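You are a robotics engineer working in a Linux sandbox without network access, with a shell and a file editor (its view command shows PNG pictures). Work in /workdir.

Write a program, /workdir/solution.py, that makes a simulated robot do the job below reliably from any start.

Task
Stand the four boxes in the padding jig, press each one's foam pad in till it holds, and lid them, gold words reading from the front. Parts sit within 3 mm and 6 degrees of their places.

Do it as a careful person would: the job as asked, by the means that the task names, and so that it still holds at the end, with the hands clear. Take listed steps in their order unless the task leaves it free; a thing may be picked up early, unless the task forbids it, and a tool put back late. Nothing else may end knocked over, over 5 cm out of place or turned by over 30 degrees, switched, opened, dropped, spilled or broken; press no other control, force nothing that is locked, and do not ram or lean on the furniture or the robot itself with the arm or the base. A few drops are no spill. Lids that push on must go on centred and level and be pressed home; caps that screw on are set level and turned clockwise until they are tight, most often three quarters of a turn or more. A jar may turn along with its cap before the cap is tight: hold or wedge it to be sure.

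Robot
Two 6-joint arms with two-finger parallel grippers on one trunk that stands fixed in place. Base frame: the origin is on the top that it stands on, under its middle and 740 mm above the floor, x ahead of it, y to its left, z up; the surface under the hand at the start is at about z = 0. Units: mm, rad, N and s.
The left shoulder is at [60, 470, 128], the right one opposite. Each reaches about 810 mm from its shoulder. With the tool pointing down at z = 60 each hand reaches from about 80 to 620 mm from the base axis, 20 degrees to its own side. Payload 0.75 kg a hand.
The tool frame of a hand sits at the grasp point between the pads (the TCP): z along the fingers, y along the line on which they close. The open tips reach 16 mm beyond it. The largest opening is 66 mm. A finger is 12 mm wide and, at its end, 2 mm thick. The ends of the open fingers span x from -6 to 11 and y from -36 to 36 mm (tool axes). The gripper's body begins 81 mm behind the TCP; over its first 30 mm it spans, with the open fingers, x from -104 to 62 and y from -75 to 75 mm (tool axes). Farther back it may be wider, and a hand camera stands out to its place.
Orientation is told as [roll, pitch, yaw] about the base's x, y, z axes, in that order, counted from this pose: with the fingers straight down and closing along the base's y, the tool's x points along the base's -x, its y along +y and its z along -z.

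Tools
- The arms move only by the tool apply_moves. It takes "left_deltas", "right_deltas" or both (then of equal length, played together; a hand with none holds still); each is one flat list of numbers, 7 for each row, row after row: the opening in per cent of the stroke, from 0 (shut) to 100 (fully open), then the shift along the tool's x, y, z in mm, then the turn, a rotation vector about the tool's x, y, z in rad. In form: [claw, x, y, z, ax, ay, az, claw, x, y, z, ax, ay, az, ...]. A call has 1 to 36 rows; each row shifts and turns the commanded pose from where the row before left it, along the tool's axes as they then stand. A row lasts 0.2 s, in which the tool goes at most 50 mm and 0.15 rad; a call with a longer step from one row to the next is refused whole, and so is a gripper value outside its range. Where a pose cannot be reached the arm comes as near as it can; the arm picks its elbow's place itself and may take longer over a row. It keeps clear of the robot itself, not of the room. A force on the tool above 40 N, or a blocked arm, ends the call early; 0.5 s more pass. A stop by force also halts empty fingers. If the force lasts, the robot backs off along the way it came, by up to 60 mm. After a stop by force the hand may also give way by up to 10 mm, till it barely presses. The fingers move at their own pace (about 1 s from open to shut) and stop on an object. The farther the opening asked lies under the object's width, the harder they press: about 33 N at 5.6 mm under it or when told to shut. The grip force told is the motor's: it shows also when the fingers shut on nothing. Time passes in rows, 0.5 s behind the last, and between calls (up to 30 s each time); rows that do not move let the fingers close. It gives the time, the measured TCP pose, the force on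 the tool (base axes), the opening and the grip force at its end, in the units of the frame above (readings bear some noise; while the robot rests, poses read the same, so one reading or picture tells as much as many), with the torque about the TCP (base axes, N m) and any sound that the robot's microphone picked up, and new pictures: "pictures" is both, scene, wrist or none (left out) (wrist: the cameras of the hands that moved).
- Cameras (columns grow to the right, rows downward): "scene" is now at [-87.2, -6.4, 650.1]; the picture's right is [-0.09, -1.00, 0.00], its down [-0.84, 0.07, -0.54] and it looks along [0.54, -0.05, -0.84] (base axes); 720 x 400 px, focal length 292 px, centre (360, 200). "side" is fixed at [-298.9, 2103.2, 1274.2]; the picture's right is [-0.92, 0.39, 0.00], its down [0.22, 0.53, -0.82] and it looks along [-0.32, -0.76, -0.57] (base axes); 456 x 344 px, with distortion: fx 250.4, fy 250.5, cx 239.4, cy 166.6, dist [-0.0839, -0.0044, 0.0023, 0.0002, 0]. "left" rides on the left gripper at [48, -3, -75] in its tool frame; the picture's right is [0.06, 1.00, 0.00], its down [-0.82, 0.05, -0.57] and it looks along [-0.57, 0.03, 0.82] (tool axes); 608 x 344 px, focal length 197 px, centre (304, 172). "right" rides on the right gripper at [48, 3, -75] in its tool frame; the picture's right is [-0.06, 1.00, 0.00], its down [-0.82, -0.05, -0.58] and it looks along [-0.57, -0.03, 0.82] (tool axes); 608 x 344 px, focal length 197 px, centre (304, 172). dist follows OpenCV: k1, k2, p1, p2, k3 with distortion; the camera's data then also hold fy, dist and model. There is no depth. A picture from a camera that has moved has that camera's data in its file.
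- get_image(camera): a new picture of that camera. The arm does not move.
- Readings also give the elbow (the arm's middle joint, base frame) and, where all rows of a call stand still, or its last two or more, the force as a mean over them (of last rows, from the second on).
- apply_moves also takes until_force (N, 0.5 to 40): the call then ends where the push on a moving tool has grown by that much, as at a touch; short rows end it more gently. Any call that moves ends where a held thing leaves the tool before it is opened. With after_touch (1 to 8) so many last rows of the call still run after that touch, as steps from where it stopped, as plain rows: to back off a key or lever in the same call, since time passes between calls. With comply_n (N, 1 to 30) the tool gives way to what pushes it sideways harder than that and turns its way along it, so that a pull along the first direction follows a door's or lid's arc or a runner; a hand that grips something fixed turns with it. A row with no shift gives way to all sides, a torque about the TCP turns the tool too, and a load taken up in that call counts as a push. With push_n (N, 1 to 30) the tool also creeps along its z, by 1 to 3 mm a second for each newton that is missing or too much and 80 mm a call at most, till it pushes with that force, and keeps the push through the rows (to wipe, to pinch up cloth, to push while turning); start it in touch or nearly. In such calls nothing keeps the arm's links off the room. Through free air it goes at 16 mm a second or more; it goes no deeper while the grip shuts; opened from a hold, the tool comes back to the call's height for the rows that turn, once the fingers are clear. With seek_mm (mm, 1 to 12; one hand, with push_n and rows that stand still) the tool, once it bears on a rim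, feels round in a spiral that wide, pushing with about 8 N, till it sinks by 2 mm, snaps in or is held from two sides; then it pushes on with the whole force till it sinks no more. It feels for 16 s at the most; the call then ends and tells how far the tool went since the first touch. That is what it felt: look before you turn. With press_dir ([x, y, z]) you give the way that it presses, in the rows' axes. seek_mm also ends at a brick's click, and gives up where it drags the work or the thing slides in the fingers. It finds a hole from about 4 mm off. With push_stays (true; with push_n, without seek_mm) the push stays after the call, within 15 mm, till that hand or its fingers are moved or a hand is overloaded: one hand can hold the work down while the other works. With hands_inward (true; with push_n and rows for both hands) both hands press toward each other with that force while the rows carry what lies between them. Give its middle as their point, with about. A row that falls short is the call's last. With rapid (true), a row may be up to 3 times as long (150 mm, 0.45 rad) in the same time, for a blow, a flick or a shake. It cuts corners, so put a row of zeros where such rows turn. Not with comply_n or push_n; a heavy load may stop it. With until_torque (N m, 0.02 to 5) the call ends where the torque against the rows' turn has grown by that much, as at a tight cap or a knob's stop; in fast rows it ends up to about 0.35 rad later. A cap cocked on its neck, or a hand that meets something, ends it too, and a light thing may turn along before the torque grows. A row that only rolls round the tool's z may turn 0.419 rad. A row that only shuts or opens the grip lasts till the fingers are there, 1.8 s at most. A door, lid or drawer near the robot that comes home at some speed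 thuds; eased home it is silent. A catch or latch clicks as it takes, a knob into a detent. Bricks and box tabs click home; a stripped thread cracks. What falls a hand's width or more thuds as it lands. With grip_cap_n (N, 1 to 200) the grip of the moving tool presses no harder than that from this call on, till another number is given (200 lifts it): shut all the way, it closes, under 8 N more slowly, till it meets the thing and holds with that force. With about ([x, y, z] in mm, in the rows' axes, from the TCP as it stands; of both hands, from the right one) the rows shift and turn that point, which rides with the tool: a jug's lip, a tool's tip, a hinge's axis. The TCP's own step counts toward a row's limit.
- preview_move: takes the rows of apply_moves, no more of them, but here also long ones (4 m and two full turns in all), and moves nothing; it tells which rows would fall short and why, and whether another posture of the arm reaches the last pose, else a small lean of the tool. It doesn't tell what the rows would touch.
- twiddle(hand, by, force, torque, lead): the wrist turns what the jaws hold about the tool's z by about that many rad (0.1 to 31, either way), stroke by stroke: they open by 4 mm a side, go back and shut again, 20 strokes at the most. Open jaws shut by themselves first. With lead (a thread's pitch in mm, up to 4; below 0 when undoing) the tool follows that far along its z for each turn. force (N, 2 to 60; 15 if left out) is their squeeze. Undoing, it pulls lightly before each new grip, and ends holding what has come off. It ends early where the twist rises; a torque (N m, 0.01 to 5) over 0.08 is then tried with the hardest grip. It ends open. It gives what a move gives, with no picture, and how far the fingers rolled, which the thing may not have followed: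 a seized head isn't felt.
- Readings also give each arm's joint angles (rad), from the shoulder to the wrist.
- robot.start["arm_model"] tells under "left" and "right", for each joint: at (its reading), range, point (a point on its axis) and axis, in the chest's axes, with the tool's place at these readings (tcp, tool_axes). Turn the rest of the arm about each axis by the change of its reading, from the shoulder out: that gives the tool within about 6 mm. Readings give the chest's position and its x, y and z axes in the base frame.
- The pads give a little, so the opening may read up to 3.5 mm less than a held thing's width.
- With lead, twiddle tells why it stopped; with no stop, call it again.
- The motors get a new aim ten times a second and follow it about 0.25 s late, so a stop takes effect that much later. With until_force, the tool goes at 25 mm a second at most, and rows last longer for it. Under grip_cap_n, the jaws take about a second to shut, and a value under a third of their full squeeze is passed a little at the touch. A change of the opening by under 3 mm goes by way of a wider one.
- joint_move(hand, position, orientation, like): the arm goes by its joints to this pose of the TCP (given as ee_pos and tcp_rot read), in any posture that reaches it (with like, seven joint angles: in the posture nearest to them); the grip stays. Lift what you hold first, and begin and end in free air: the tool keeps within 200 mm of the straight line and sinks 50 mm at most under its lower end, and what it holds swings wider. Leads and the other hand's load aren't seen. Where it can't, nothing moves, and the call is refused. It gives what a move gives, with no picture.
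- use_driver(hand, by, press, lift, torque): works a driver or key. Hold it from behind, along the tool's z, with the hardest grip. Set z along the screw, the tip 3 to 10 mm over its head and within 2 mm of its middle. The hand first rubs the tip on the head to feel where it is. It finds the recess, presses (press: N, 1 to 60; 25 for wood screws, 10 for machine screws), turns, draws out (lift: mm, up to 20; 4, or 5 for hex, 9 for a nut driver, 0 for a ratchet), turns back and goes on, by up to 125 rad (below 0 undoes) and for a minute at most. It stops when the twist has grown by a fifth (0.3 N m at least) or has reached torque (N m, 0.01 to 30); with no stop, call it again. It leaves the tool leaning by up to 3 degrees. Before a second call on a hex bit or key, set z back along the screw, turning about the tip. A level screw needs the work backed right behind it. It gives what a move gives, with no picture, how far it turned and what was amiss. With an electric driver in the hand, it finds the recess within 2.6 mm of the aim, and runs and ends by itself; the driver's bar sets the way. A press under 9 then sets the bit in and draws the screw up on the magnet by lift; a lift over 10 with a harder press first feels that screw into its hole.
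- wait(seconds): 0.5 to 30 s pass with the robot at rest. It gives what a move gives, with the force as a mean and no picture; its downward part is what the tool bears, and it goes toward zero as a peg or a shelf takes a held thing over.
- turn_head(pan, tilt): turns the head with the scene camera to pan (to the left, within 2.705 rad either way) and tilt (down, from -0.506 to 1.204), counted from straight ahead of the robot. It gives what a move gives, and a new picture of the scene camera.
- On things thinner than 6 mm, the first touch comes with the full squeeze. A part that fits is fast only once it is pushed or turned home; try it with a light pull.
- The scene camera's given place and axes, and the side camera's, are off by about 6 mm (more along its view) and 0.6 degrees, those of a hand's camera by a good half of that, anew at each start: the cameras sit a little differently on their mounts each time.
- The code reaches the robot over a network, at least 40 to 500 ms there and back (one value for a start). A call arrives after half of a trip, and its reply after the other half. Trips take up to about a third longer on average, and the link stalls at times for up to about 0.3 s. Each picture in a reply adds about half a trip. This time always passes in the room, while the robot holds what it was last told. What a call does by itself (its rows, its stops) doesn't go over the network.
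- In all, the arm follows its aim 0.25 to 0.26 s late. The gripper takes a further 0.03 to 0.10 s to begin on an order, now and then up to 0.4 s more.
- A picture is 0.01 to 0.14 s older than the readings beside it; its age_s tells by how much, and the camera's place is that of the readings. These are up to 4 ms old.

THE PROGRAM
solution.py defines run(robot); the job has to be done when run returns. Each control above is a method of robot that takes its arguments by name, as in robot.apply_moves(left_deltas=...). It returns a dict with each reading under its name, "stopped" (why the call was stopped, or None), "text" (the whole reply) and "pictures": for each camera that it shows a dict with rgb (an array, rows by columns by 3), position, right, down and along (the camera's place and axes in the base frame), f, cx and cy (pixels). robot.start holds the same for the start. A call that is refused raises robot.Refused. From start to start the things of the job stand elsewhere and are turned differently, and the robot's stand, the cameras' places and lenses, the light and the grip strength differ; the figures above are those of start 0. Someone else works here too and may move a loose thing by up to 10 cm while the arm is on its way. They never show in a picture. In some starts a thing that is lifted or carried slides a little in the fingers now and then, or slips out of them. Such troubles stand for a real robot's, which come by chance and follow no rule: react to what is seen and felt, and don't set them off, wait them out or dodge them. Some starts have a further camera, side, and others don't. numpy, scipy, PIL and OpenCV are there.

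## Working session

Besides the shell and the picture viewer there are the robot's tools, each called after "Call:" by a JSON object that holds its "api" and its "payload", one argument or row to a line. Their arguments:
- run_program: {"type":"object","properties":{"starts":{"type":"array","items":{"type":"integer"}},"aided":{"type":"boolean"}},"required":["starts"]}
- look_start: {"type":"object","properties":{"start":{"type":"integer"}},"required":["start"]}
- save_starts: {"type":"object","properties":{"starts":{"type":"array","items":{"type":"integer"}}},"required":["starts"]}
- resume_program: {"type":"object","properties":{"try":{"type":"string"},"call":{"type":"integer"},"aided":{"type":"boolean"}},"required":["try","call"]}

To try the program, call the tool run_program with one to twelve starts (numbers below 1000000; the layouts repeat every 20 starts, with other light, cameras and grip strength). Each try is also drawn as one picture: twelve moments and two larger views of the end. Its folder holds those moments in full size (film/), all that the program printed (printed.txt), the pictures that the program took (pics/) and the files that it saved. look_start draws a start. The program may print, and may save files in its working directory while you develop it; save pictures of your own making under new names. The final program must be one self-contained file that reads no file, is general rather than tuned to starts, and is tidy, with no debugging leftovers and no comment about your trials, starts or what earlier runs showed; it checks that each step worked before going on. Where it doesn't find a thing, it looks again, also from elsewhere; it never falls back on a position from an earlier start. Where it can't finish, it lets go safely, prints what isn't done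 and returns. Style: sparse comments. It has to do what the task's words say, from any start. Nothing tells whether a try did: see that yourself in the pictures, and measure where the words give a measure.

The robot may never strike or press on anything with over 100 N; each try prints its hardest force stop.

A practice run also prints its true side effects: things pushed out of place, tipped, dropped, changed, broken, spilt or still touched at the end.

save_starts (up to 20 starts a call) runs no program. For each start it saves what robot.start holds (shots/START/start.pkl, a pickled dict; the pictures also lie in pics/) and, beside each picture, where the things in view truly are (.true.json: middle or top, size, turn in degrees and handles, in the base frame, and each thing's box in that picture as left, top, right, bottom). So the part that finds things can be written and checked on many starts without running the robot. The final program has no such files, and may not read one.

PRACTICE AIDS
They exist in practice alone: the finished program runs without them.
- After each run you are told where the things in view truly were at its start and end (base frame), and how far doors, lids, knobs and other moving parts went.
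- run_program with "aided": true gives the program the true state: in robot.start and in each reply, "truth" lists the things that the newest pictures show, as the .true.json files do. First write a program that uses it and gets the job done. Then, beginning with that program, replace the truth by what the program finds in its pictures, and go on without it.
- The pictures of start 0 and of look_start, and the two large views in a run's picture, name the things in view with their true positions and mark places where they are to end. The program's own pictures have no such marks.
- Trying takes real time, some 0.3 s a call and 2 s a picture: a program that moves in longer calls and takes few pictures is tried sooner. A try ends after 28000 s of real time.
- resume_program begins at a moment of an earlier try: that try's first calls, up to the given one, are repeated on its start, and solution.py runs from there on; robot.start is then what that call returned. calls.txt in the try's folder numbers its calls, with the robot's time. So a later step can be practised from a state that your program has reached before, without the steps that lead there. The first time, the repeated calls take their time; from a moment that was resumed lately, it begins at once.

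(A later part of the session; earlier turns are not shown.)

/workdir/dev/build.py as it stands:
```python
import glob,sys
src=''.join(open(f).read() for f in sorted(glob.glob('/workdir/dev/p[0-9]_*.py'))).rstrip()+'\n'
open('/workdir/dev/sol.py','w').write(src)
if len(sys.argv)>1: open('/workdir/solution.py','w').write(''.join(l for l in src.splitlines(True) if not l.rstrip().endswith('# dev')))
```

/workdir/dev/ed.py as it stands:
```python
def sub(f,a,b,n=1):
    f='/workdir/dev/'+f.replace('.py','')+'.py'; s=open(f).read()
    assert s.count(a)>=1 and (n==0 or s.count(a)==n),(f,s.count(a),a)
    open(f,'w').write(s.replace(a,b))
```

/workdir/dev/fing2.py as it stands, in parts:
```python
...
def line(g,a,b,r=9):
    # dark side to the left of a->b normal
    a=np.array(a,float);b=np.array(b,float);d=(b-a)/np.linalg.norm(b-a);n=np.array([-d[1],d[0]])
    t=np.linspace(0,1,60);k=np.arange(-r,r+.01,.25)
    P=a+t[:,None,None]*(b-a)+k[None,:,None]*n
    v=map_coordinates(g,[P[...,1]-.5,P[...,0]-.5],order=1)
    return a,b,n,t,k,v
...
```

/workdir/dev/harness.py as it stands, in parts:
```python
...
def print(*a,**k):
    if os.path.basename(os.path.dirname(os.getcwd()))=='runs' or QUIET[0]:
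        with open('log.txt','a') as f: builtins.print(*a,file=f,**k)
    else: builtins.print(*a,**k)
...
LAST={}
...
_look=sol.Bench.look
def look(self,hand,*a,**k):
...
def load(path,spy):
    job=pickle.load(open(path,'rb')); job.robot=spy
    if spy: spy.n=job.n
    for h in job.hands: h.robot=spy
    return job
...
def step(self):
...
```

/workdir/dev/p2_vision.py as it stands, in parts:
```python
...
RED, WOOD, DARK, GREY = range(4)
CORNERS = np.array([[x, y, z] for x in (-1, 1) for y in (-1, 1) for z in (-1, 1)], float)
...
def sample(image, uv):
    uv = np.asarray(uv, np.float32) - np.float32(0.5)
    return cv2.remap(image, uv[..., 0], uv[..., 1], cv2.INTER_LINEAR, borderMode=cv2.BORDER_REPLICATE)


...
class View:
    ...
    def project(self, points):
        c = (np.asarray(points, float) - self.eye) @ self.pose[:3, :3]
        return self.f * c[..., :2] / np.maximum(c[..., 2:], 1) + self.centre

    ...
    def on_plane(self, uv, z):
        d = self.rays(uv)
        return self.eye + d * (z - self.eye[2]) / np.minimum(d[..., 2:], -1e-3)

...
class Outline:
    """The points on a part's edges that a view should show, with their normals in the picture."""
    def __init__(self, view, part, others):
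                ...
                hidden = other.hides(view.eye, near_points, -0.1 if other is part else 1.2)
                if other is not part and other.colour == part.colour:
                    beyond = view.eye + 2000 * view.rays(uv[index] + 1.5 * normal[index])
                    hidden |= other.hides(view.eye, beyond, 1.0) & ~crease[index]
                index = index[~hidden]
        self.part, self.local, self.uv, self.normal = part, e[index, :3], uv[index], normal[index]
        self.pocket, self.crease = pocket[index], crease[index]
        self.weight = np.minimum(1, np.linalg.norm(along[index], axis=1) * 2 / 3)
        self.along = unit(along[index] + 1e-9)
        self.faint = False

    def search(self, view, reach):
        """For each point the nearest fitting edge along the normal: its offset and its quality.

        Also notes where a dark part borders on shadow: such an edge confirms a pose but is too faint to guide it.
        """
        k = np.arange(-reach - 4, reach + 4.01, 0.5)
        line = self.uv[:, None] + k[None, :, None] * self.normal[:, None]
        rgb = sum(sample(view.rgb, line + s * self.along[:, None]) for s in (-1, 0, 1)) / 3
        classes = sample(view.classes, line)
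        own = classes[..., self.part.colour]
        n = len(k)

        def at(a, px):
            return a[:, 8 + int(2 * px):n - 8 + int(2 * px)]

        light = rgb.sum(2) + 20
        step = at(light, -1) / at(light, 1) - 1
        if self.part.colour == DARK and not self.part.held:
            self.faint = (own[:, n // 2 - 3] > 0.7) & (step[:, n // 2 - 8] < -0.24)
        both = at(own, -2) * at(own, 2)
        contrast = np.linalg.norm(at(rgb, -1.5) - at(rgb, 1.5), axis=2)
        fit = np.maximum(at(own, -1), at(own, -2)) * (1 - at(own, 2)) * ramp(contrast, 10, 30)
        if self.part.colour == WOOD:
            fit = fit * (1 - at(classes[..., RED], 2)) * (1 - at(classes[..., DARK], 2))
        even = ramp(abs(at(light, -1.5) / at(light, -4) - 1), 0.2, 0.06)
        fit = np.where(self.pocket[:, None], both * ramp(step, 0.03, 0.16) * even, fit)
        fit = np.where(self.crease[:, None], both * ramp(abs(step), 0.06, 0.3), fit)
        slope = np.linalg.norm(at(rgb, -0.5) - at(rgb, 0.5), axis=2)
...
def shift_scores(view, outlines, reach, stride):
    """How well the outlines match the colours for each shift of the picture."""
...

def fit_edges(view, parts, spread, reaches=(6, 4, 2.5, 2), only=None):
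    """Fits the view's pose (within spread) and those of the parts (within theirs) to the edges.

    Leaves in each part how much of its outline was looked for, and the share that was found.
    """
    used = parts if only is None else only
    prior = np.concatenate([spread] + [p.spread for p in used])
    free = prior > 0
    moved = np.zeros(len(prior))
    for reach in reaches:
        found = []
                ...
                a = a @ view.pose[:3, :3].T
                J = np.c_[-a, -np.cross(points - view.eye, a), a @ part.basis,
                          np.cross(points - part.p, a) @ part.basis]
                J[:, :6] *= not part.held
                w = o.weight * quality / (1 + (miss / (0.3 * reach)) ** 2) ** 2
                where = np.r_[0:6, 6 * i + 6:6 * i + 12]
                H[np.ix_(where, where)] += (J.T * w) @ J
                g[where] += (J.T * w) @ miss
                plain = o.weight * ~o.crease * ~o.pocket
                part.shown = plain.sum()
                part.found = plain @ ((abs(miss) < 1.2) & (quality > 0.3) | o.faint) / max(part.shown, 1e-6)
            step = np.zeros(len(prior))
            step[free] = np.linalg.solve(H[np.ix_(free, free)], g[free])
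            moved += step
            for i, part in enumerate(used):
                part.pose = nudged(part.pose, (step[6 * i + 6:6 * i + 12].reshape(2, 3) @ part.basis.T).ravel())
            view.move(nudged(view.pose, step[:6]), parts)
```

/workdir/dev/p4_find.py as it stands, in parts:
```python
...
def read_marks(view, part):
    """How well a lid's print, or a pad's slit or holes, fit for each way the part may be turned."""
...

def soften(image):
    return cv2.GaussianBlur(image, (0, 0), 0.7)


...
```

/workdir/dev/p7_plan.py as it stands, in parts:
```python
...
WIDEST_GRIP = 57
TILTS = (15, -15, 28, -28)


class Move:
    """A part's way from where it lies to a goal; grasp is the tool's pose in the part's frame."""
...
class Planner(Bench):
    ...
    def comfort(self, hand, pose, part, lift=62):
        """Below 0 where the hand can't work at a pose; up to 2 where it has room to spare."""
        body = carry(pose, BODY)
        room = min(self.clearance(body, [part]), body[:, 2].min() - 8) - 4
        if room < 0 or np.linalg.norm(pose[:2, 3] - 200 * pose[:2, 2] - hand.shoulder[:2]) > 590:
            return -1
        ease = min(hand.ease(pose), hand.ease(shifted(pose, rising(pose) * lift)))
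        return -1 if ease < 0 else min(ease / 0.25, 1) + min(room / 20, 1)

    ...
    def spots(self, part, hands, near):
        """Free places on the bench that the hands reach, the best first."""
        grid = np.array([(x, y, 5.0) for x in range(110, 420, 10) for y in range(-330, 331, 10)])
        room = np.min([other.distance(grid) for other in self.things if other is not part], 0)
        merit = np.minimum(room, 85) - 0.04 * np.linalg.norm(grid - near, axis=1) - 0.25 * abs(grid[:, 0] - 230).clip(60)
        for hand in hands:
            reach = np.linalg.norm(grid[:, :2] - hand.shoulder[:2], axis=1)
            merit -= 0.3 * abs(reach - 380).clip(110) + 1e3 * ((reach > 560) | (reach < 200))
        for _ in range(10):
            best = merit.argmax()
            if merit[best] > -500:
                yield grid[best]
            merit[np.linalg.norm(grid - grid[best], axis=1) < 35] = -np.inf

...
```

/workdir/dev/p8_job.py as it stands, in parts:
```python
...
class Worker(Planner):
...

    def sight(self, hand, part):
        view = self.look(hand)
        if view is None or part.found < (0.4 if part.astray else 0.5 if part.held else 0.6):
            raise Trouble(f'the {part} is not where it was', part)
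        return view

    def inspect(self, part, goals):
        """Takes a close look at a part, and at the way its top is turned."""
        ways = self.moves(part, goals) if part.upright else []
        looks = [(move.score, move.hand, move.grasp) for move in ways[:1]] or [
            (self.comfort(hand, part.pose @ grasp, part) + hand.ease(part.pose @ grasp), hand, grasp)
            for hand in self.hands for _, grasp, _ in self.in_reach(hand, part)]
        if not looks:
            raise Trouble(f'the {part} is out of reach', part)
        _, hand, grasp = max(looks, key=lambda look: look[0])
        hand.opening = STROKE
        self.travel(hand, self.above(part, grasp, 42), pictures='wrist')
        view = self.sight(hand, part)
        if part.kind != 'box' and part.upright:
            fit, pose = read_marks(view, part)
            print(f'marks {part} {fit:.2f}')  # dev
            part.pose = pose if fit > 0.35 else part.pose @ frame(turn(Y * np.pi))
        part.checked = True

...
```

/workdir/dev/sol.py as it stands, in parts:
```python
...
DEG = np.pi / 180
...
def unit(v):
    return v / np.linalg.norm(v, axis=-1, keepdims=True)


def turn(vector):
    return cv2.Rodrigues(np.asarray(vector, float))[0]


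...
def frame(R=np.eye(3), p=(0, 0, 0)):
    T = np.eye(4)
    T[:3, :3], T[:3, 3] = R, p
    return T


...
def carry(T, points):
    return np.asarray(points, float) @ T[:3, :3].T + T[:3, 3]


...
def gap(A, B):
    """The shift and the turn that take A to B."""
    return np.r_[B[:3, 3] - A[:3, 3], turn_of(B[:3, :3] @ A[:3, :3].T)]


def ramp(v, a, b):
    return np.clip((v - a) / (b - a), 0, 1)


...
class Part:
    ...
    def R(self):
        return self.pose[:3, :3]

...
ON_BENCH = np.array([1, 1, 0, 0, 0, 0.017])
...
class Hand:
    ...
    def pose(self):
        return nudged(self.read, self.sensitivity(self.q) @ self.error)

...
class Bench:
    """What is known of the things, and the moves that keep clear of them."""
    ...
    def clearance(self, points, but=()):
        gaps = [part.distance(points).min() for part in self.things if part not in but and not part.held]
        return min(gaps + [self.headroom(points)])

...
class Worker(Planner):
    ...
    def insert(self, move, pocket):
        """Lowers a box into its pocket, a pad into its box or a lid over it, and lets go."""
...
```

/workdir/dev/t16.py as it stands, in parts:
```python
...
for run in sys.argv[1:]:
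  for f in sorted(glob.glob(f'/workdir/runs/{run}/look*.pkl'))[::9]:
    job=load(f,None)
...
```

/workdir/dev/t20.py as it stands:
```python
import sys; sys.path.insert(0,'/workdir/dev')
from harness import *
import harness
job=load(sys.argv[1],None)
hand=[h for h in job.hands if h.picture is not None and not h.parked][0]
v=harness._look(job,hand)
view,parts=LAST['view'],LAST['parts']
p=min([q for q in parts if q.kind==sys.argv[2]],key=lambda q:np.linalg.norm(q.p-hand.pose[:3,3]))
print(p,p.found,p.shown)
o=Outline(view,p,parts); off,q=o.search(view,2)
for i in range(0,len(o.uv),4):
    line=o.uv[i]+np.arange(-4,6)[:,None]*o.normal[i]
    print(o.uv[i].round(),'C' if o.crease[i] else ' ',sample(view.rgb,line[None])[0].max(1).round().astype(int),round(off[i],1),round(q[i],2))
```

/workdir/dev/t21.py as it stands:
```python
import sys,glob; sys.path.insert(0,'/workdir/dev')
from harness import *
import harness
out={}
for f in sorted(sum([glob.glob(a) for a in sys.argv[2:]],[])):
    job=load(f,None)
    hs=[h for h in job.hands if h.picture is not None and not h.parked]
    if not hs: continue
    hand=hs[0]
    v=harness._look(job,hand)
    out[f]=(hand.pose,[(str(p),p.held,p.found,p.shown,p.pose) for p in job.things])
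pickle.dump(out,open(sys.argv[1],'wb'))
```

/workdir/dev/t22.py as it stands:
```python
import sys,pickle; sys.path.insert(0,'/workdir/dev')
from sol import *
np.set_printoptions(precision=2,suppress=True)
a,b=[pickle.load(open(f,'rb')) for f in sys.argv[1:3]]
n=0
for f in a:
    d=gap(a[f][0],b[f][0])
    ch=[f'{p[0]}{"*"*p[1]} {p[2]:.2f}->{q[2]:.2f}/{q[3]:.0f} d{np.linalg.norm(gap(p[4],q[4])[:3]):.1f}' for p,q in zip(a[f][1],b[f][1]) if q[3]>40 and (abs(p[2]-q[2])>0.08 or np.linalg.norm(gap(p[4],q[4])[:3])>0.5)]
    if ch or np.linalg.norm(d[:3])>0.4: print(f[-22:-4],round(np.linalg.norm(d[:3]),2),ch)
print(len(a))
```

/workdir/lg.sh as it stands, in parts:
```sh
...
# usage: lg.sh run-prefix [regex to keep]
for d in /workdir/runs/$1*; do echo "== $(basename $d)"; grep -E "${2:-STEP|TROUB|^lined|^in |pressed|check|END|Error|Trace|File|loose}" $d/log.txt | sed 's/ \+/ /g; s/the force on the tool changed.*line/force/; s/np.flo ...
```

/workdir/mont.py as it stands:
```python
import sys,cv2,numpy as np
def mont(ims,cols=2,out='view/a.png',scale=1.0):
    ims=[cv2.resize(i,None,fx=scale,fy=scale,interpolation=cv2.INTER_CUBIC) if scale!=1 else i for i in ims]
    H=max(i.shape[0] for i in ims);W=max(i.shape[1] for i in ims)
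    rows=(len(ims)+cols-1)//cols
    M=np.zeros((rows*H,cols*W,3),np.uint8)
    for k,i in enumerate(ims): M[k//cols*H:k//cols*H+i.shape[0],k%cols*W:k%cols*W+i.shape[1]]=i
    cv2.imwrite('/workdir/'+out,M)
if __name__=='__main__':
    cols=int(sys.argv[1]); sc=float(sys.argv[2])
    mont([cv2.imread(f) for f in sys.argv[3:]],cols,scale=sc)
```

View /workdir/runs/030_start35/film.png

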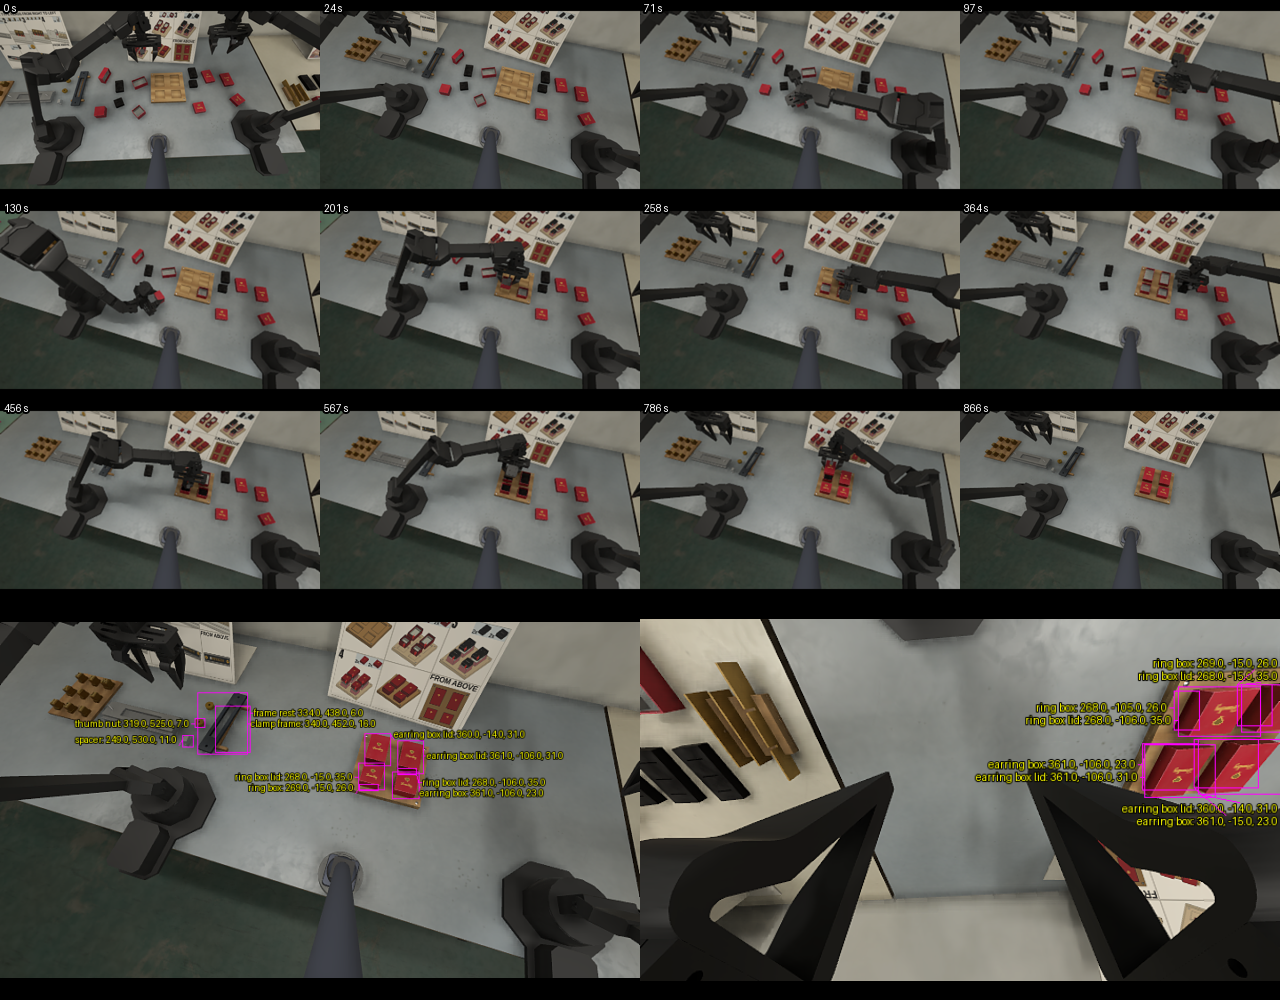

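```bash
cd /workdir; R=runs/030_start; python3 mont.py 3 0.66 ${R}31/look016.jpg ${R}31/look021.jpg ${R}31/look140.jpg ${R}33/look015.jpg ${R}33/look117.jpg ${R}34/look254.jpg ${R}36/look122.jpg ${R}48/look096.jpg ${R}48/look145.jpg; grep -E "loose|stray|Troub|STEP" ${R}31/log.txt | head -20 | sed 's/ \+/ /g' | cut -c1-330
```

```text
 loose earring box[342. 368. 25.]! earring box[297. 173. 14.] earring lid[ 417. -304. 8.] earring lid[ 430. -209. 8.] earring pad[319. -98. 8.] ring lid[ 216. -236. 10.] ring lid[ 119. -164. 10.] earring pad[346. 281. 8.] ring pad[ 205. -102. 9.] ring pad[194. 335. 9.] ring box[81. 67. 17.] ring box[ 91. 239. 17.]!
STEP (('ring', 45, -52.3), 'box') call 14
Trouble: the ring box is not where it was.
 loose earring box[343. 368. 25.]! earring box[295. 172. 14.] earring lid[ 418. -305. 8.] earring lid[ 428. -206. 8.] earring pad[319. -98. 8.] ring lid[ 218. -234. 10.] ring lid[ 122. -164. 10.] earring pad[345. 278. 8.] ring pad[ 208. -102. 9.] ring pad[194. 332. 9.] ring box[ 94. 239. 17.]! ring box[80. 68. 17.]
STEP (('ring', 45, -52.3), 'box') call 20
Trouble: the ring box is not where it was.
 stray#31 took 0.9 TRUTH []
stray ring box [76.29 70.94 20.51] [ 0.05 -0.01 1. ] 664.4383653577098 0.4932639009017946
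 loose earring box[343. 369. 25.]! earring box[297. 173. 14.] earring lid[ 418. -305. 8.] earring lid[ 430. -209. 8.] earring pad[319. -98. 8.] ring lid[ 216. -236. 10.] ring lid[ 119. -164. 10.] earring pad[346. 281. 8.] ring pad[ 206. -102. 9.] ring pad[194. 335. 9.] ring box[ 93. 240. 17.]!
STEP (('ring', 45, -52.3), 'box') call 31
STEP (('ring', -45, -52.3), 'box') call 69
Trouble: no ring box was found.
 loose earring box[342. 369. 25.]! earring box[295. 172. 14.] earring lid[ 418. -305. 8.] earring lid[ 428. -206. 8.] earring pad[319. -98. 8.] ring lid[ 218. -234. 10.] ring lid[ 122. -164. 10.] earring pad[345. 278. 8.] ring pad[ 208. -102. 9.] ring pad[194. 332. 9.] ring box[80. 68. 17.]
STEP (('ring', -45, -52.3), 'box') call 73
STEP (('earring', 45, 39.5), 'box') call 97
STEP (('earring', -45, 39.5), 'box') call 113
STEP (('ring', 45, -52.3), 'pad') call 137
Trouble: the ring pad is not where it was.
 loose earring lid[ 418. -304. 8.] earring lid[ 428. -206. 8.] earring pad[319. -98. 8.] ring lid[ 218. -234. 10.] ring lid[ 122. -164. 10.] earring pad[344. 278. 8.] ring pad[ 276. -161. 9.] ring pad[193. 332. 9.]
STEP (('ring', 45, -52.3), 'pad') call 144
```

View /workdir/view/a.png

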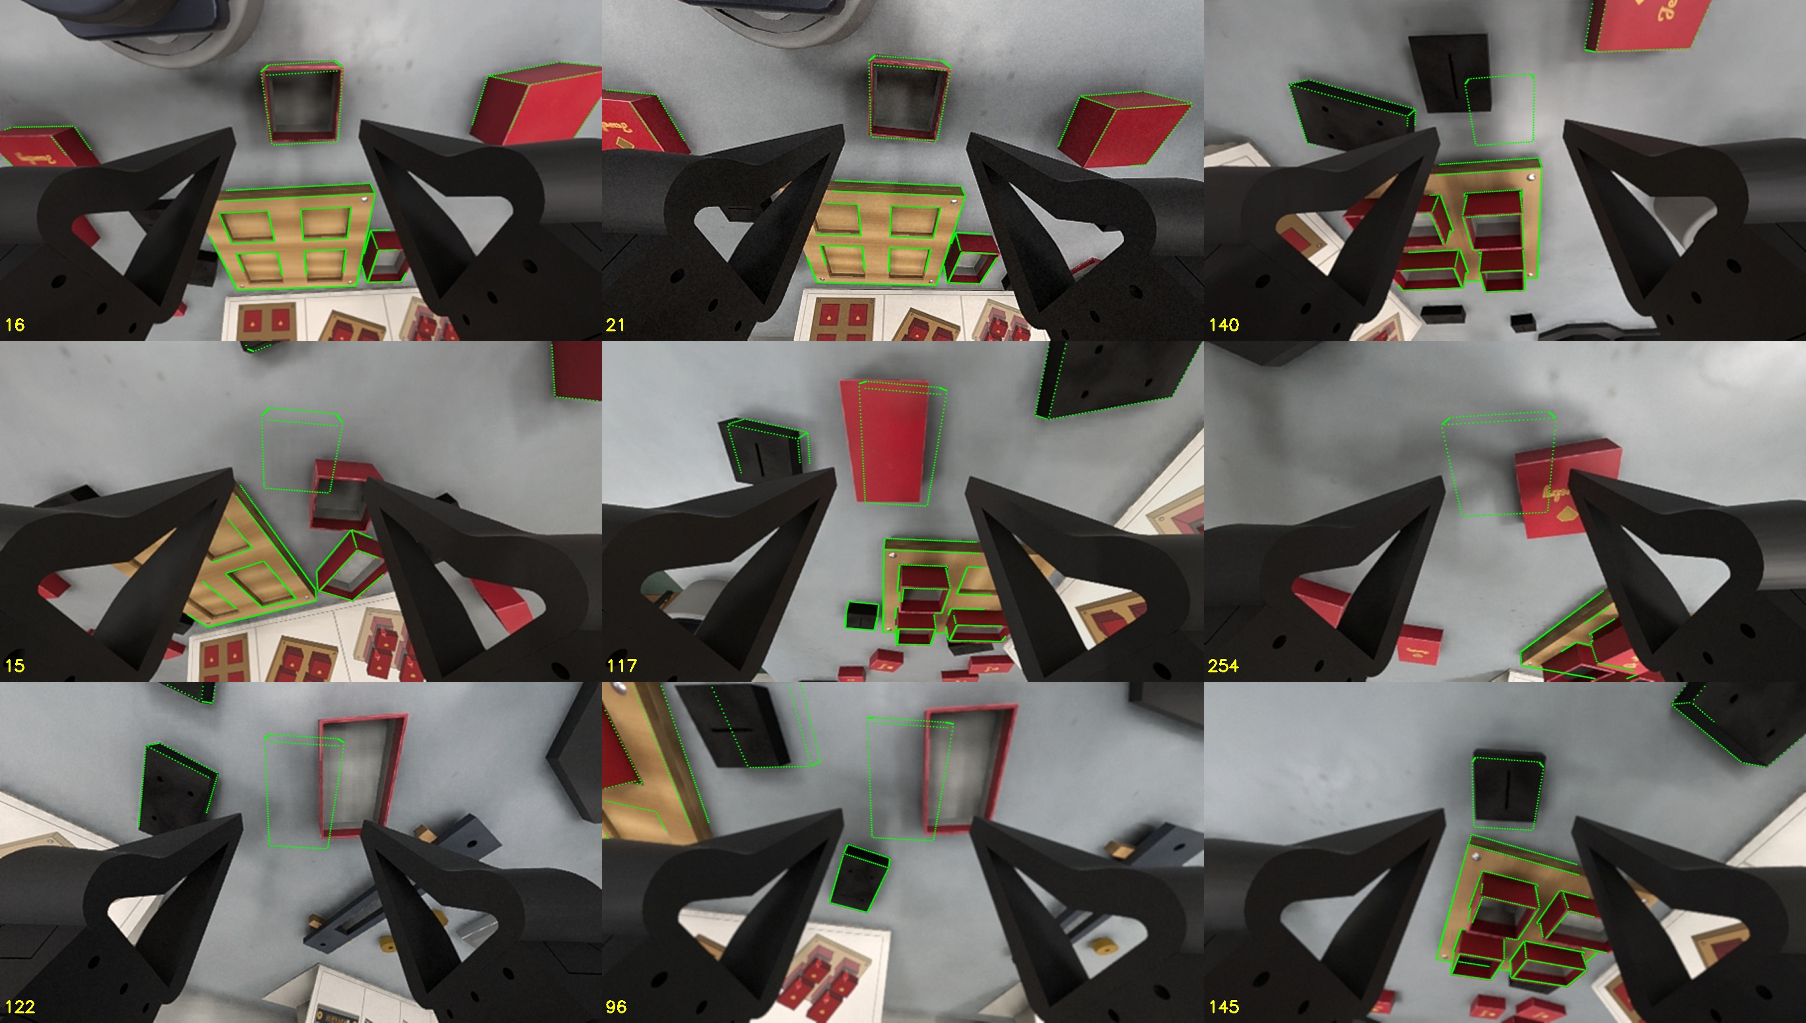

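```bash
cd /workdir; sed -n '/saved s3/,/saved s4/p' runs/030_start33/log.txt | grep -v lift | sed 's/ \+/ /g; s/the force on the tool changed.*line/force/' | cut -c1-170 | head -24; grep loose runs/030_start33/log.txt | grep -o "earring box[^]]*\]!\?" | tr '\n' ' '; sed -i 's/\[0\].max(1).round().astype(int),/[0].round().astype(int)[1:6].tolist() if len(sys.argv)>3 else sample(view.rgb,line[None])[0].max(1).round().astype(int),/; s/range(0,len(o.uv),4)/range(0,len(o.uv),8)/' dev/t20.py; python3 dev/t20.py runs/030_start31/look016.pkl box rgb | tr -d ',' 
```

```text
saved s3 at call 92
STEP (('earring', -45, 39.5), 'box') call 92
 look#94 l at [486.8 353.96 112.24] d [-4.08 1.42 0.18] [ 1.21 0.55 -0.28] | ebox:1.00/81
 look#97 l at [491.1 352.83 77.12] d [-0.43 0.46 -0.86] [-0.09 0.05 -0.03] | ebox:1.00/105
 #98 left {'until_force': 12} pos [492.2, 344.8, 52.8] F [1.8, 0.3, 1.0] w 42.0 0.1 
 #99 left {'grip_cap_n': 14} pos [490.8, 344.1, 50.7] F [-1.0, 0.0, 5.5] w 25.5 12.4 
 look#100 l UNSURE at [491.88 351.59 73.62] d [0. 0. 0.] [0. 0. 0.] | ebox*:0.86/97 | grip [ 8.24 -0.43 25.83] [ 0.02 27.55 -0.13]
 look#101 l at [253.91 247.07 70.09] d [ 2.47 2.08 -0.35] [-0.5 -0.24 0.72] | jig:0.72/14 ebox*:0.83/82 rpad:1.00/101 epad:1.00/40 rbox:0.52/28 rbox:0.61/13 | grip [ 8.41
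 #102 left {'until_force': 7} pos [252.6, 240.9, 49.6] F [0.8, -1.3, 1.6] w 25.5 11.8 STOP stopped in row 5 (left hand): force, as far along as the tool got 
 #103 left {'grip_cap_n': 5} pos [250.8, 240.9, 49.5] F [-0.1, -1.2, -1.6] w 65.5 0.1 
 look#106 l at [253.77 237.7 107.61] d [ 0.59 -0.94 1.85] [-0.08 -0.14 0.15] | jig:1.00/63 ebox:1.00/104 rpad:1.00/36 rpad:1.00/76 epad:1.00/71 rbox:0.91/44 rbox:0.59/45 
 look#108 l at [252.91 241.79 73.33] d [-0.39 0.37 -0.01] [ 0.14 -0.09 0.03] | jig:0.98/68 ebox:0.84/114 rpad:1.00/67 epad:1.00/74 rbox:0.96/45 rbox:0.78/51 ebox:0.49/32
 #109 left {'until_force': 12} pos [250.7, 235.1, 51.3] F [1.0, -0.5, 1.0] w 42.3 0.2 
 #110 left {'grip_cap_n': 14} pos [250.2, 234.9, 48.6] F [1.0, -1.4, 3.7] w 25.2 12.5 
 look#111 l at [253.64 241.27 74.3 ] d [ 0.05 -0.12 -0.26] [0.03 0.03 0.04] | jig:1.00/35 ebox*:0.73/81 rpad:1.00/80 epad:1.00/75 rbox:0.96/45 rbox:0.71/51 ebox:0.49/15 |
 look#112 l at [229.29 239.63 58.47] d [-2.21 0.71 -1.46] [ 0.57 -0.02 -0.07] | jig:0.60/38 ebox*:0.70/79 epad:0.98/43 rbox:0.62/46 rbox:0.39/35 | grip [ 0.33 -0.28 27.38
 #113 left {'until_force': 7} pos [225.2, 231.8, 42.9] F [-1.4, -0.2, 3.6] w 25.2 12.1 
 #114 left {'grip_cap_n': 5} pos [224.6, 231.8, 42.4] F [0.2, -1.1, 1.4] w 65.8 0.0 
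 look#117 l at [236.06 240.24 87.45] d [2.91 0.14 1.34] [-0.41 -0.56 0.31] | jig:1.00/70 ebox:0.31/148 rpad:0.99/37 rpad:0.36/55 epad:1.00/75 rbox:0.79/46 rbox:0.56/42 eb
Trouble: the earring box is not where it was.
 #118 left {'grip_cap_n': 200} pos [235.1, 233.5, 85.0] F [-0.3, -0.1, 1.7] w 65.8 0.2 
 loose earring box[224. 243. 14.]! ring pad[193. -20. 9.] ring pad[130. 227. 9.] ring lid[ 158. -297. 10.] ring lid[ 233. -199. 10.] earring lid[ 414. -307. 8.] earring p
saved k121 at call 121
STEP (('earring', -45, 39.5), 'box') call 121
earring box[493. 356.  25.]! earring box[374. 201.  14.] earring box[375. 201.  14.] earring box[493. 354.  25.]! earring box[224. 243.  14.]! ring box 0.5387417022658021 121.14077409912788
[264.  75.]   [[131 64 68] [135 64 69] [115 57 61] [81 46 49] [56 42 43]] -0.4 0.98
[268. 102.]   [[96 46 48] [131 62 66] [132 57 62] [105 44 48] [77 40 42]] -0.0 0.97
[271. 125.]   [[74 46 45] [89 48 47] [117 56 59] [139 66 69] [131 70 73]] 2.0 0.97
[275. 145.]   [[126 94 95] [124 98 98] [120 98 99] [117 99 100] [115 101 102]] 1.1 0.0
[345.  94.]   [[63 29 29] [88 35 36] [112 45 48] [136 76 80] [140 104 106]] -0.5 1.0
[343. 118.]   [[135 66 70] [151 74 79] [138 77 80] [125 93 94] [114 104 104]] -0.2 0.88
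[342. 139.]   [[107 50 55] [129 84 87] [140 115 117] [134 126 127] [129 128 128]] -2.2 1.0
[289.  65.]   [[170 97 104] [139 86 90] [114 78 81] [108 80 81] [104 81 82]] -2.1 0.77
[309.  63.]   [[149 90 95] [122 79 82] [120 85 86] [117 85 87] [113 87 88]] -3.3 0.41
[331.  62.]   [[138 86 89] [135 90 92] [132 92 93] [132 100 101] [146 126 126]] 0.4 0.16
[290. 146.]   [[134 74 79] [124 83 85] [121 104 104] [115 112 112] [114 115 115]] -1.6 0.69
[311. 145.]   [[91 43 44] [97 53 54] [112 84 84] [114 103 103] [109 106 106]] -1.4 1.0
[332. 144.]   [[101 48 52] [141 84 89] [123 77 81] [131 107 109] [136 129 131]] -0.7 0.61
[269.  67.]   [[146 67 74] [141 67 73] [130 68 73] [116 70 75] [104 73 75]] -0.3 0.96
[266.  71.]   [[95 41 43] [134 64 69] [161 80 85] [150 70 75] [130 63 68]] 0.3 0.9
[339.  63.]   [[139 86 89] [138 91 93] [136 93 95] [135 102 103] [153 133 132]] 0.5 0.17
[343.  65.]   [[207 113 121] [195 112 119] [164 98 104] [144 99 102] [158 133 134]] -1.5 0.78
[276.  76.]   [[60 45 43] [52 48 45] [51 48 45] [49 47 45] [46 44 42]] -3.5 0.27
[302.  74.]   [[96 56 57] [72 55 53] [63 57 53] [60 58 53] [59 57 53]] -3.2 0.83
[327.  73.]   [[169 82 87] [120 58 61] [59 26 27] [34 21 20] [32 26 25]] -2.0 0.92
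```

```bash
cd /workdir; cat > dev/t24.py <<'E'
import sys; sys.path.insert(0,'/workdir/dev')
from harness import *
import harness
ims=[]
for f in sys.argv[2:]:
    job=load(f,None)
    hand=[h for h in job.hands if h.picture is not None and not h.parked][0]
    v=harness._look(job,hand)
    view,parts=LAST['view'],LAST['parts']
    p=min([q for q in parts if q.kind==sys.argv[1]],key=lambda q:np.linalg.norm(q.p-hand.pose[:3,3]))
    if not p.held: p.spread=3*ON_BENCH; fit_edges(view,parts,np.zeros(6),(6,4,2.5,2),[p])
    print(p,p.found,p.shown,p.p)
    o=Outline(view,p,parts); off,q=o.search(view,2)
    s=6; c=view.project(p.p).astype(int); x0,y0=max(c[0]-70,0),max(c[1]-60,0)
    im=cv2.resize(np.clip(view.rgb[y0:y0+120,x0:x0+140,::-1],0,255).astype('u1'),None,fx=s,fy=s,interpolation=cv2.INTER_CUBIC)
    for uv,n,a,b,cr in zip(o.uv,o.normal,off,q,o.crease):
        col=(255,0,0) if cr else (0,255,0) if abs(a)<1.2 and b>.3 else (0,255,255) if b>.3 else (0,0,0)
        cv2.circle(im,tuple(((uv-(x0,y0))*s).astype(int)),2,col,-1)
        if b>.3: cv2.line(im,tuple(((uv-(x0,y0))*s).astype(int)),tuple(((uv+a*n-(x0,y0))*s).astype(int)),col,1)
    ims.append(im)
cv2.imwrite('/workdir/view/a.png',np.hstack(ims))
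E
python3 dev/t24.py box runs/030_start31/look016.pkl runs/030_start31/look021.pkl
```

```text
ring box 0.6552053364900914 122.19658157788609 [79.29 66.62 17.  ]
ring box 0.7306550581748984 122.20387730715436 [79.47 67.01 17.  ]
```

View /workdir/view/a.png

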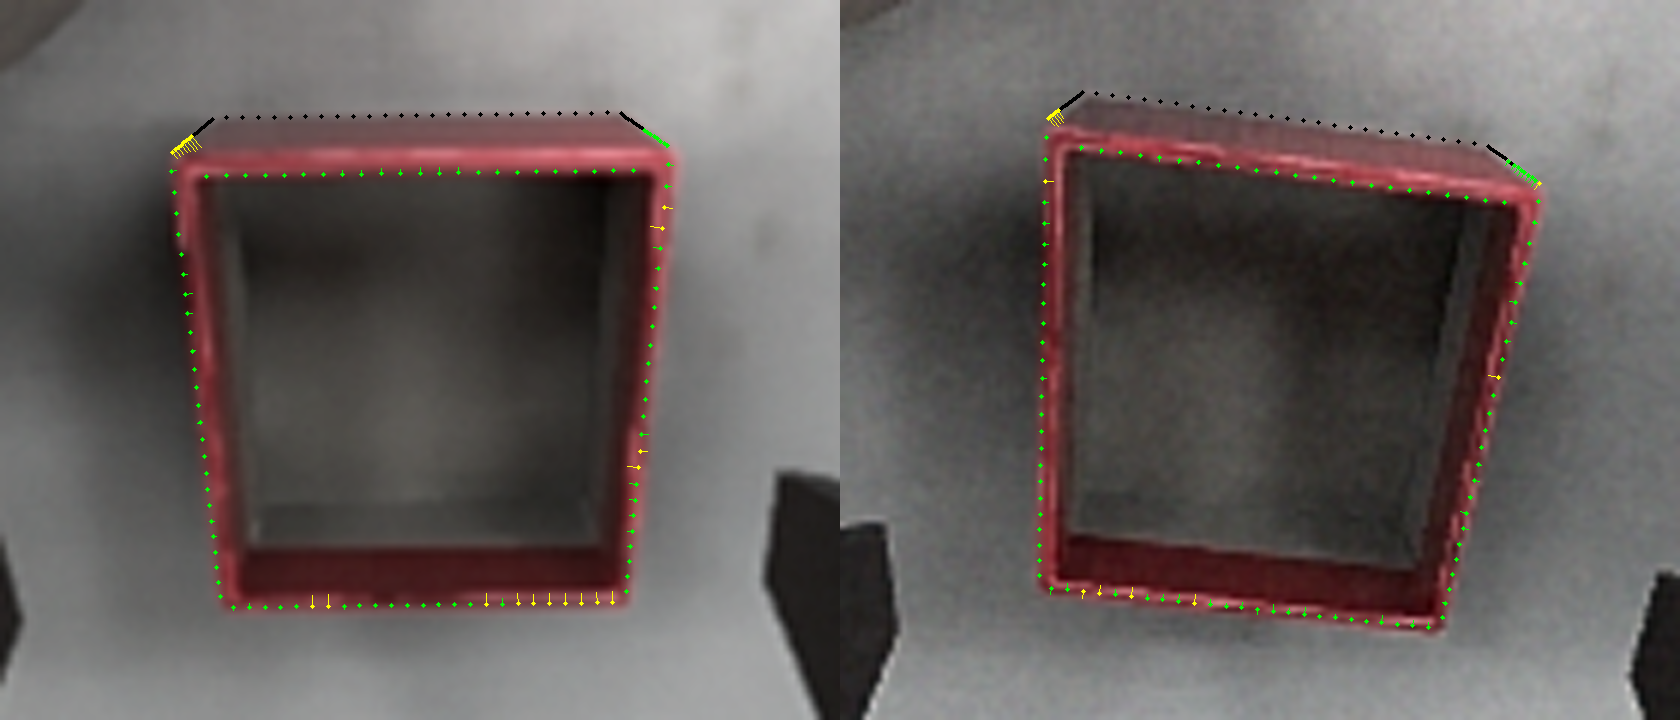

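```bash
cd /workdir; cat > dev/t25.py <<'E'
import sys,glob,re; sys.path.insert(0,'/workdir/dev')
from harness import *
import harness
for d in sorted(glob.glob(sys.argv[1])):
    fs=sorted(glob.glob(d+'/look*.pkl')); prev=None
    for i,f in enumerate(fs[:70]):
        job=load(f,None)
        for h in job.hands:
            if h.load and abs(h.pose[2,1])>.3 and h.load.kind=='box':
                z=unit(h.pose[:3,2]*(1,1,0)); tool=h.pose; idx=job.loose.index(h.load); held=h.load.p
                j2=load(fs[i+1],None); p=j2.loose[idx].p
                j3=load(fs[i+2],None); c=[q for q in j3.loose if q.key==h.load.key]
                q=min(c,key=lambda q:np.linalg.norm(q.p-p))
                dd=q.p-p
                print(d[-8:],f[-7:-4],'tilt',round(np.arcsin(tool[2,1])/DEG),'along',round(dd@z,1),'across',round(dd@np.cross(Z,z),1),'up',q.R[2,2].round(1),'grip',h.grip[:3,3],'rest-tcp',round((p-tool[:3,3])@z,1))
E
python3 dev/t25.py 'runs/0[23][09]_start[34]*'
```

```text
_start30 088 tilt -49 along -7.5 across 2.1 up 1.0 grip [ 1.23 -0.69 26.24] rest-tcp 4.0
_start32 092 tilt -49 along -0.1 across 0.2 up 1.0 grip [ 2.37 -0.65 27.93] rest-tcp 4.6
_start31 120 tilt -49 along -7.0 across -3.6 up 1.0 grip [ 0.7  -0.42 26.88] rest-tcp 6.8
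_start33 112 tilt 49 along -10.2 across 2.5 up -1.0 grip [ 0.6  -0.58 26.45] rest-tcp 3.1
_start34 109 tilt -49 along -3.9 across -2.8 up 1.0 grip [ 2.2  -0.59 26.22] rest-tcp 5.3
_start35 103 tilt -49 along -3.1 across -3.4 up 1.0 grip [ 0.42 -0.57 26.39] rest-tcp 2.4
_start36 116 tilt 49 along 35.9 across 15.5 up 1.0 grip [ 1.34 -0.55 27.32] rest-tcp 5.1
_start48 091 tilt 49 along 33.3 across 7.6 up 1.0 grip [ 1.56 -0.36 28.09] rest-tcp 7.1
```

```bash
cd /workdir/dev; cat > e1.py <<'E'
from ed import sub
sub('p2_vision.py',"""        if self.part.colour == DARK and not self.part.held:
            self.faint = (own[:, n // 2 - 3] > 0.7) & (step[:, n // 2 - 8] < -0.24)
""","""        if not self.part.held:
            shadow = (self.part.colour == DARK) & (step[:, n // 2 - 8] < -0.24)
            self.faint = (own[:, n // 2 - 3] > 0.7) & (shadow | (own[:, n // 2 + 3] < 0.3))
""")
sub('p2_vision.py',"""        Also notes where a dark part borders on shadow: such an edge confirms a pose but is too faint to guide it.
""","""        Also notes the edges that confirm the pose though they are too faint to guide it.
""")
sub('p2_vision.py',"""        self.along = unit(along[index] + 1e-9)
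""","""        # A face that is seen at a grazing angle mirrors the room and loses its colour.
        self.plain = self.weight * ~self.crease * ~self.pocket * ramp(np.maximum(c1, c2)[index], 0.05, 0.3)
        self.along = unit(along[index] + 1e-9)
""")
sub('p2_vision.py',"""                plain = o.weight * ~o.crease * ~o.pocket
                part.shown = plain.sum()
                part.found = plain @ (""","""                part.shown = o.plain.sum()
                part.found = o.plain @ (""")
sub('p2_vision.py',"""

def fit_edges(""","""

def recentre(view, part, parts):
    \"\"\"Seeks a part on the bench a little beside its supposed place.\"\"\"
    start = part.pose
    shifts, score = shift_scores(view, [Outline(view, part, parts)], 56, 2)
    part.pose = frame(part.R, view.on_plane(view.project(part.p) + shifts[score.argmax()], part.p[2]))
    part.spread = 8 * ON_BENCH
    fit_edges(view, parts, np.zeros(6), (12, 8, 5, 3, 2), [part])
    if part.found < 0.78:
        part.pose, part.found = start, 0.0


def fit_edges(""")
sub('p8_job.py',"""    def sight(self, hand, part):
        view = self.look(hand)
""","""    def sight(self, hand, part):
        view = self.look(hand)
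        if view and not (part.checked or part.held or part.astray) and part.found < 0.7:
            recentre(view, part, self.things)
""")
sub('p7_plan.py',"""        room = min(self.clearance(body, [part]), body[:, 2].min() - 8) - 4
""","""        beyond = abs(body[:, 1] - self.jig.p[1]) > WORK_AREA
        room = min(self.clearance(body, [part]), (body[:, 2] - np.where(beyond, 55, 8)).min()) - 4
""")
sub('p7_plan.py',"""TILTS = (15, -15, 28, -28)
""","""TILTS = (15, -15, 28, -28)
# Farther than this to either side of the jig, things of other jobs may lie.
WORK_AREA = 420
""")
sub('p7_plan.py',"""        for hand in hands:
            reach =""","""        merit -= 1e3 * (abs(grid[:, 1] - self.jig.p[1]) > WORK_AREA - 70)
        for hand in hands:
            reach =""")
E
python3 e1.py; python3 build.py; cd ..; cat > dev/t26.py <<'E'
import sys,glob,re; sys.path.insert(0,'/workdir/dev')
from harness import *
import harness
sol.Bench.look=harness._look
for a in sys.argv[1:]:
    f,kind=a.split(':'); job=load(f,None)
    hand=[h for h in job.hands if h.picture is not None and not h.parked][0]
    p=min([q for q in job.loose if q.kind==kind],key=lambda q:np.linalg.norm(q.p-hand.pose[:3,3])); p0=p.pose
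    try: job.sight(hand,p); print(f[-22:],p,'ok',round(p.found,2),gap(p0,p.pose))
    except Trouble as t: print(f[-22:],t)
E
R=runs/030_start; python3 dev/t26.py ${R}31/look016.pkl:box ${R}31/look021.pkl:box ${R}31/look140.pkl:pad ${R}33/look015.pkl:box ${R}33/look117.pkl:box ${R}34/look254.pkl:lid ${R}36/look122.pkl:box ${R}48/look096.pkl:box ${R}48/look145.pkl:pad runs/029_start30/look113.pkl:pad;  python3 dev/t21.py /tmp/new.pkl 'runs/029*/look[12]*.pkl'; python3 dev/t22.py /tmp/old.pkl /tmp/new.pkl | grep -E "d[1-9]|d0.[6-9]|\*" | cut -c1-150
```

```text
30_start31/look016.pkl ring box ok 0.9 [-1.65 -0.77  0.    0.    0.   -0.04]
30_start31/look021.pkl ring box ok 0.96 [-0.71 -0.7   0.    0.    0.   -0.05]
30_start31/look140.pkl ring pad ok 1.0 [ 29.2  -26.82   0.     0.     0.    -0.04]
30_start33/look015.pkl ring box ok 0.95 [50.66 15.9   0.    0.    0.   -0.01]
30_start33/look117.pkl earring box ok 0.8 [-8.56  1.91 -0.    0.    0.    0.06]
30_start34/look254.pkl the ring lid is not where it was
30_start36/look122.pkl the earring box is not where it was
30_start48/look096.pkl the earring box is not where it was
30_start48/look145.pkl ring pad ok 1.0 [-0.61  6.13  0.    0.    0.    0.01]
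29_start30/look113.pkl the ring pad is not where it was
29_start30/look292 0.0 ['earring pad* 0.84->0.96/59 d0.0', 'earring box 0.75->0.94/101 d0.0']
29_start30/look295 0.0 ['jig 0.61->0.99/140 d0.0', 'earring pad* 0.72->0.92/58 d0.0', 'earring box 0.77->0.88/74 d0.0']
29_start30/look298 0.0 ['jig 0.67->0.99/195 d0.0', 'earring pad* 0.88->0.97/57 d0.0']
29_start32/look102 0.0 ['earring box* 0.74->0.95/98 d0.0']
29_start32/look191 0.0 ['earring pad* 0.77->0.98/57 d0.0']
29_start32/look195 0.0 ['jig 0.76->0.99/117 d0.0', 'earring pad* 0.72->0.97/55 d0.0']
```

```bash
cd /workdir/dev; cat > e1.py <<'E'
from ed import sub
sub('p2_vision.py',"[Outline(view, part, parts)], 56, 2)","[Outline(view, part, parts)], 80, 2)")
sub('p2_vision.py',"if part.found < 0.78:","if part.found < 0.75:")
sub('p4_find.py',"""def soften(image):""","""def shows_top(view, part):
    \"\"\"Whether a level part lies the right way up; turns a lid or a pad as its marks tell.\"\"\"
    if part.kind == 'box':
        points = carry(part.pose, CORNERS[::2] * (9, 9, 0)) + Z * part.half[2]
        return sample(view.classes, view.project(points)[None])[..., RED].mean() < 0.4
    if part.upright:
        fit, part.pose = read_marks(view, part)
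        print(f'marks {part} {fit:.2f}')  # dev
        return fit > 0.35
    return False


def soften(image):""")
sub('p8_job.py',"""        if part.kind != 'box' and part.upright:
            fit, pose = read_marks(view, part)
            print(f'marks {part} {fit:.2f}')  # dev
            part.pose = pose if fit > 0.35 else part.pose @ frame(turn(Y * np.pi))
""","""        if abs(part.R[2, 2]) > 0.8 and shows_top(view, part) != part.upright:
            part.pose = part.pose @ frame(turn(Y * np.pi))
""")
E
python3 e1.py; python3 build.py; cd ..; sed -i "s/print(f\[-22:\],p,'ok',/print(f[-22:],p,'ok',shows_top(LAST['view'],p),/" dev/t26.py; R=runs/030_start; python3 dev/t26.py ${R}31/look016.pkl:box ${R}31/look021.pkl:box ${R}31/look140.pkl:pad ${R}33/look015.pkl:box ${R}33/look117.pkl:box ${R}34/look254.pkl:lid ${R}36/look122.pkl:box ${R}48/look096.pkl:box ${R}48/look145.pkl:pad runs/029_start30/look113.pkl:pad; cat dev/t12.py | head -50
```

```text
30_start31/look016.pkl ring box ok True 0.9 [-1.65 -0.77  0.    0.    0.   -0.04]
30_start31/look021.pkl ring box ok True 0.96 [-0.71 -0.7   0.    0.    0.   -0.05]
marks ring pad 0.78
30_start31/look140.pkl ring pad ok True 1.0 [ 29.2  -26.82   0.    -0.    -0.    -1.61]
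30_start33/look015.pkl ring box ok True 0.95 [50.66 15.9   0.    0.    0.   -0.01]
30_start33/look117.pkl earring box ok False 0.8 [-8.56  1.91 -0.    0.    0.    0.06]
30_start34/look254.pkl the ring lid is not where it was
30_start36/look122.pkl the earring box is not where it was
30_start48/look096.pkl the earring box is not where it was
marks ring pad 0.83
30_start48/look145.pkl ring pad ok True 1.0 [-0.61  6.13  0.    0.    0.    1.58]
marks ring pad 0.74
29_start30/look113.pkl ring pad ok True 0.76 [ 0.65 -1.15  0.    0.    0.    1.44]
from harness import *
import json
from util import truth_parts
for s in (map(int,sys.argv[1:]) if sys.argv[1:] else range(20)):
    S=pickle.load(open(f'/workdir/shots/{s}/start.pkl','rb'))
    class R: start=S
    job=Job(R); v=View(S['pictures']['scene']); job.jig=find_jig(v); job.leaflet=find_leaflet(v)
    f=f'/workdir/shots/{s}/pics/000_scene.true.json'; d=json.load(open(f)) if os.path.exists(f) else []; d=d if isinstance(d,list) else d.get('things')
    job.loose=[Part(p.style,p.kind,p.pose) for p in truth_parts(d)] or find_parts(v,[job.jig],job.leaflet)
    out=[]; t=time.time()
    for kind in('box','pad','lid'):
        for style in('ring','earring'):
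            parts=sorted([p for p in job.loose if (p.style,p.kind)==(style,kind)],key=lambda p:p.p[1])
            pockets=sorted([k for k in POCKETS if k[0]==style],key=lambda k:job.seat(k)[1,3])
            for p,k in zip(parts,pockets):
                goal=shifted(job.seat(k),Z*{'box':0,'pad':20,'lid':10}[kind]); goals=variants(p,goal); txt=style[0]+kind[0]+':'
                try:
                  for i in range(6):
                    ms=job.moves(p,goals) if p.upright else []
                    if ms:
                        m=ms[0]; c=job.clearance(carry(p.pose@m.grasp,finger_points(m.opening))); txt+=m.hand.side[0].upper()+(f'<{np.degrees(np.arccos(-m.grasp[2,2])):.0f}' if m.grasp[2,2]>-.99 else '')+(f'({c:.1f})' if c<3.5 else ''); break
                    m,rest=(not p.upright and job.turn_over(p)) or (job.relay(p,goals),None)
                    txt+=('t' if rest is not None else 'r' if m.part is p else 'c')+m.hand.side[0]+' '; m.part.pose=m.goal if rest is None else rest
                except Trouble as e: txt+='FAIL'
                p.pose=goal; job.loose.remove(p); job.filled[k,kind]=p; out.append(txt)
    print(s,' | '.join(out),round(time.time()-t,1),flush=True)
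```

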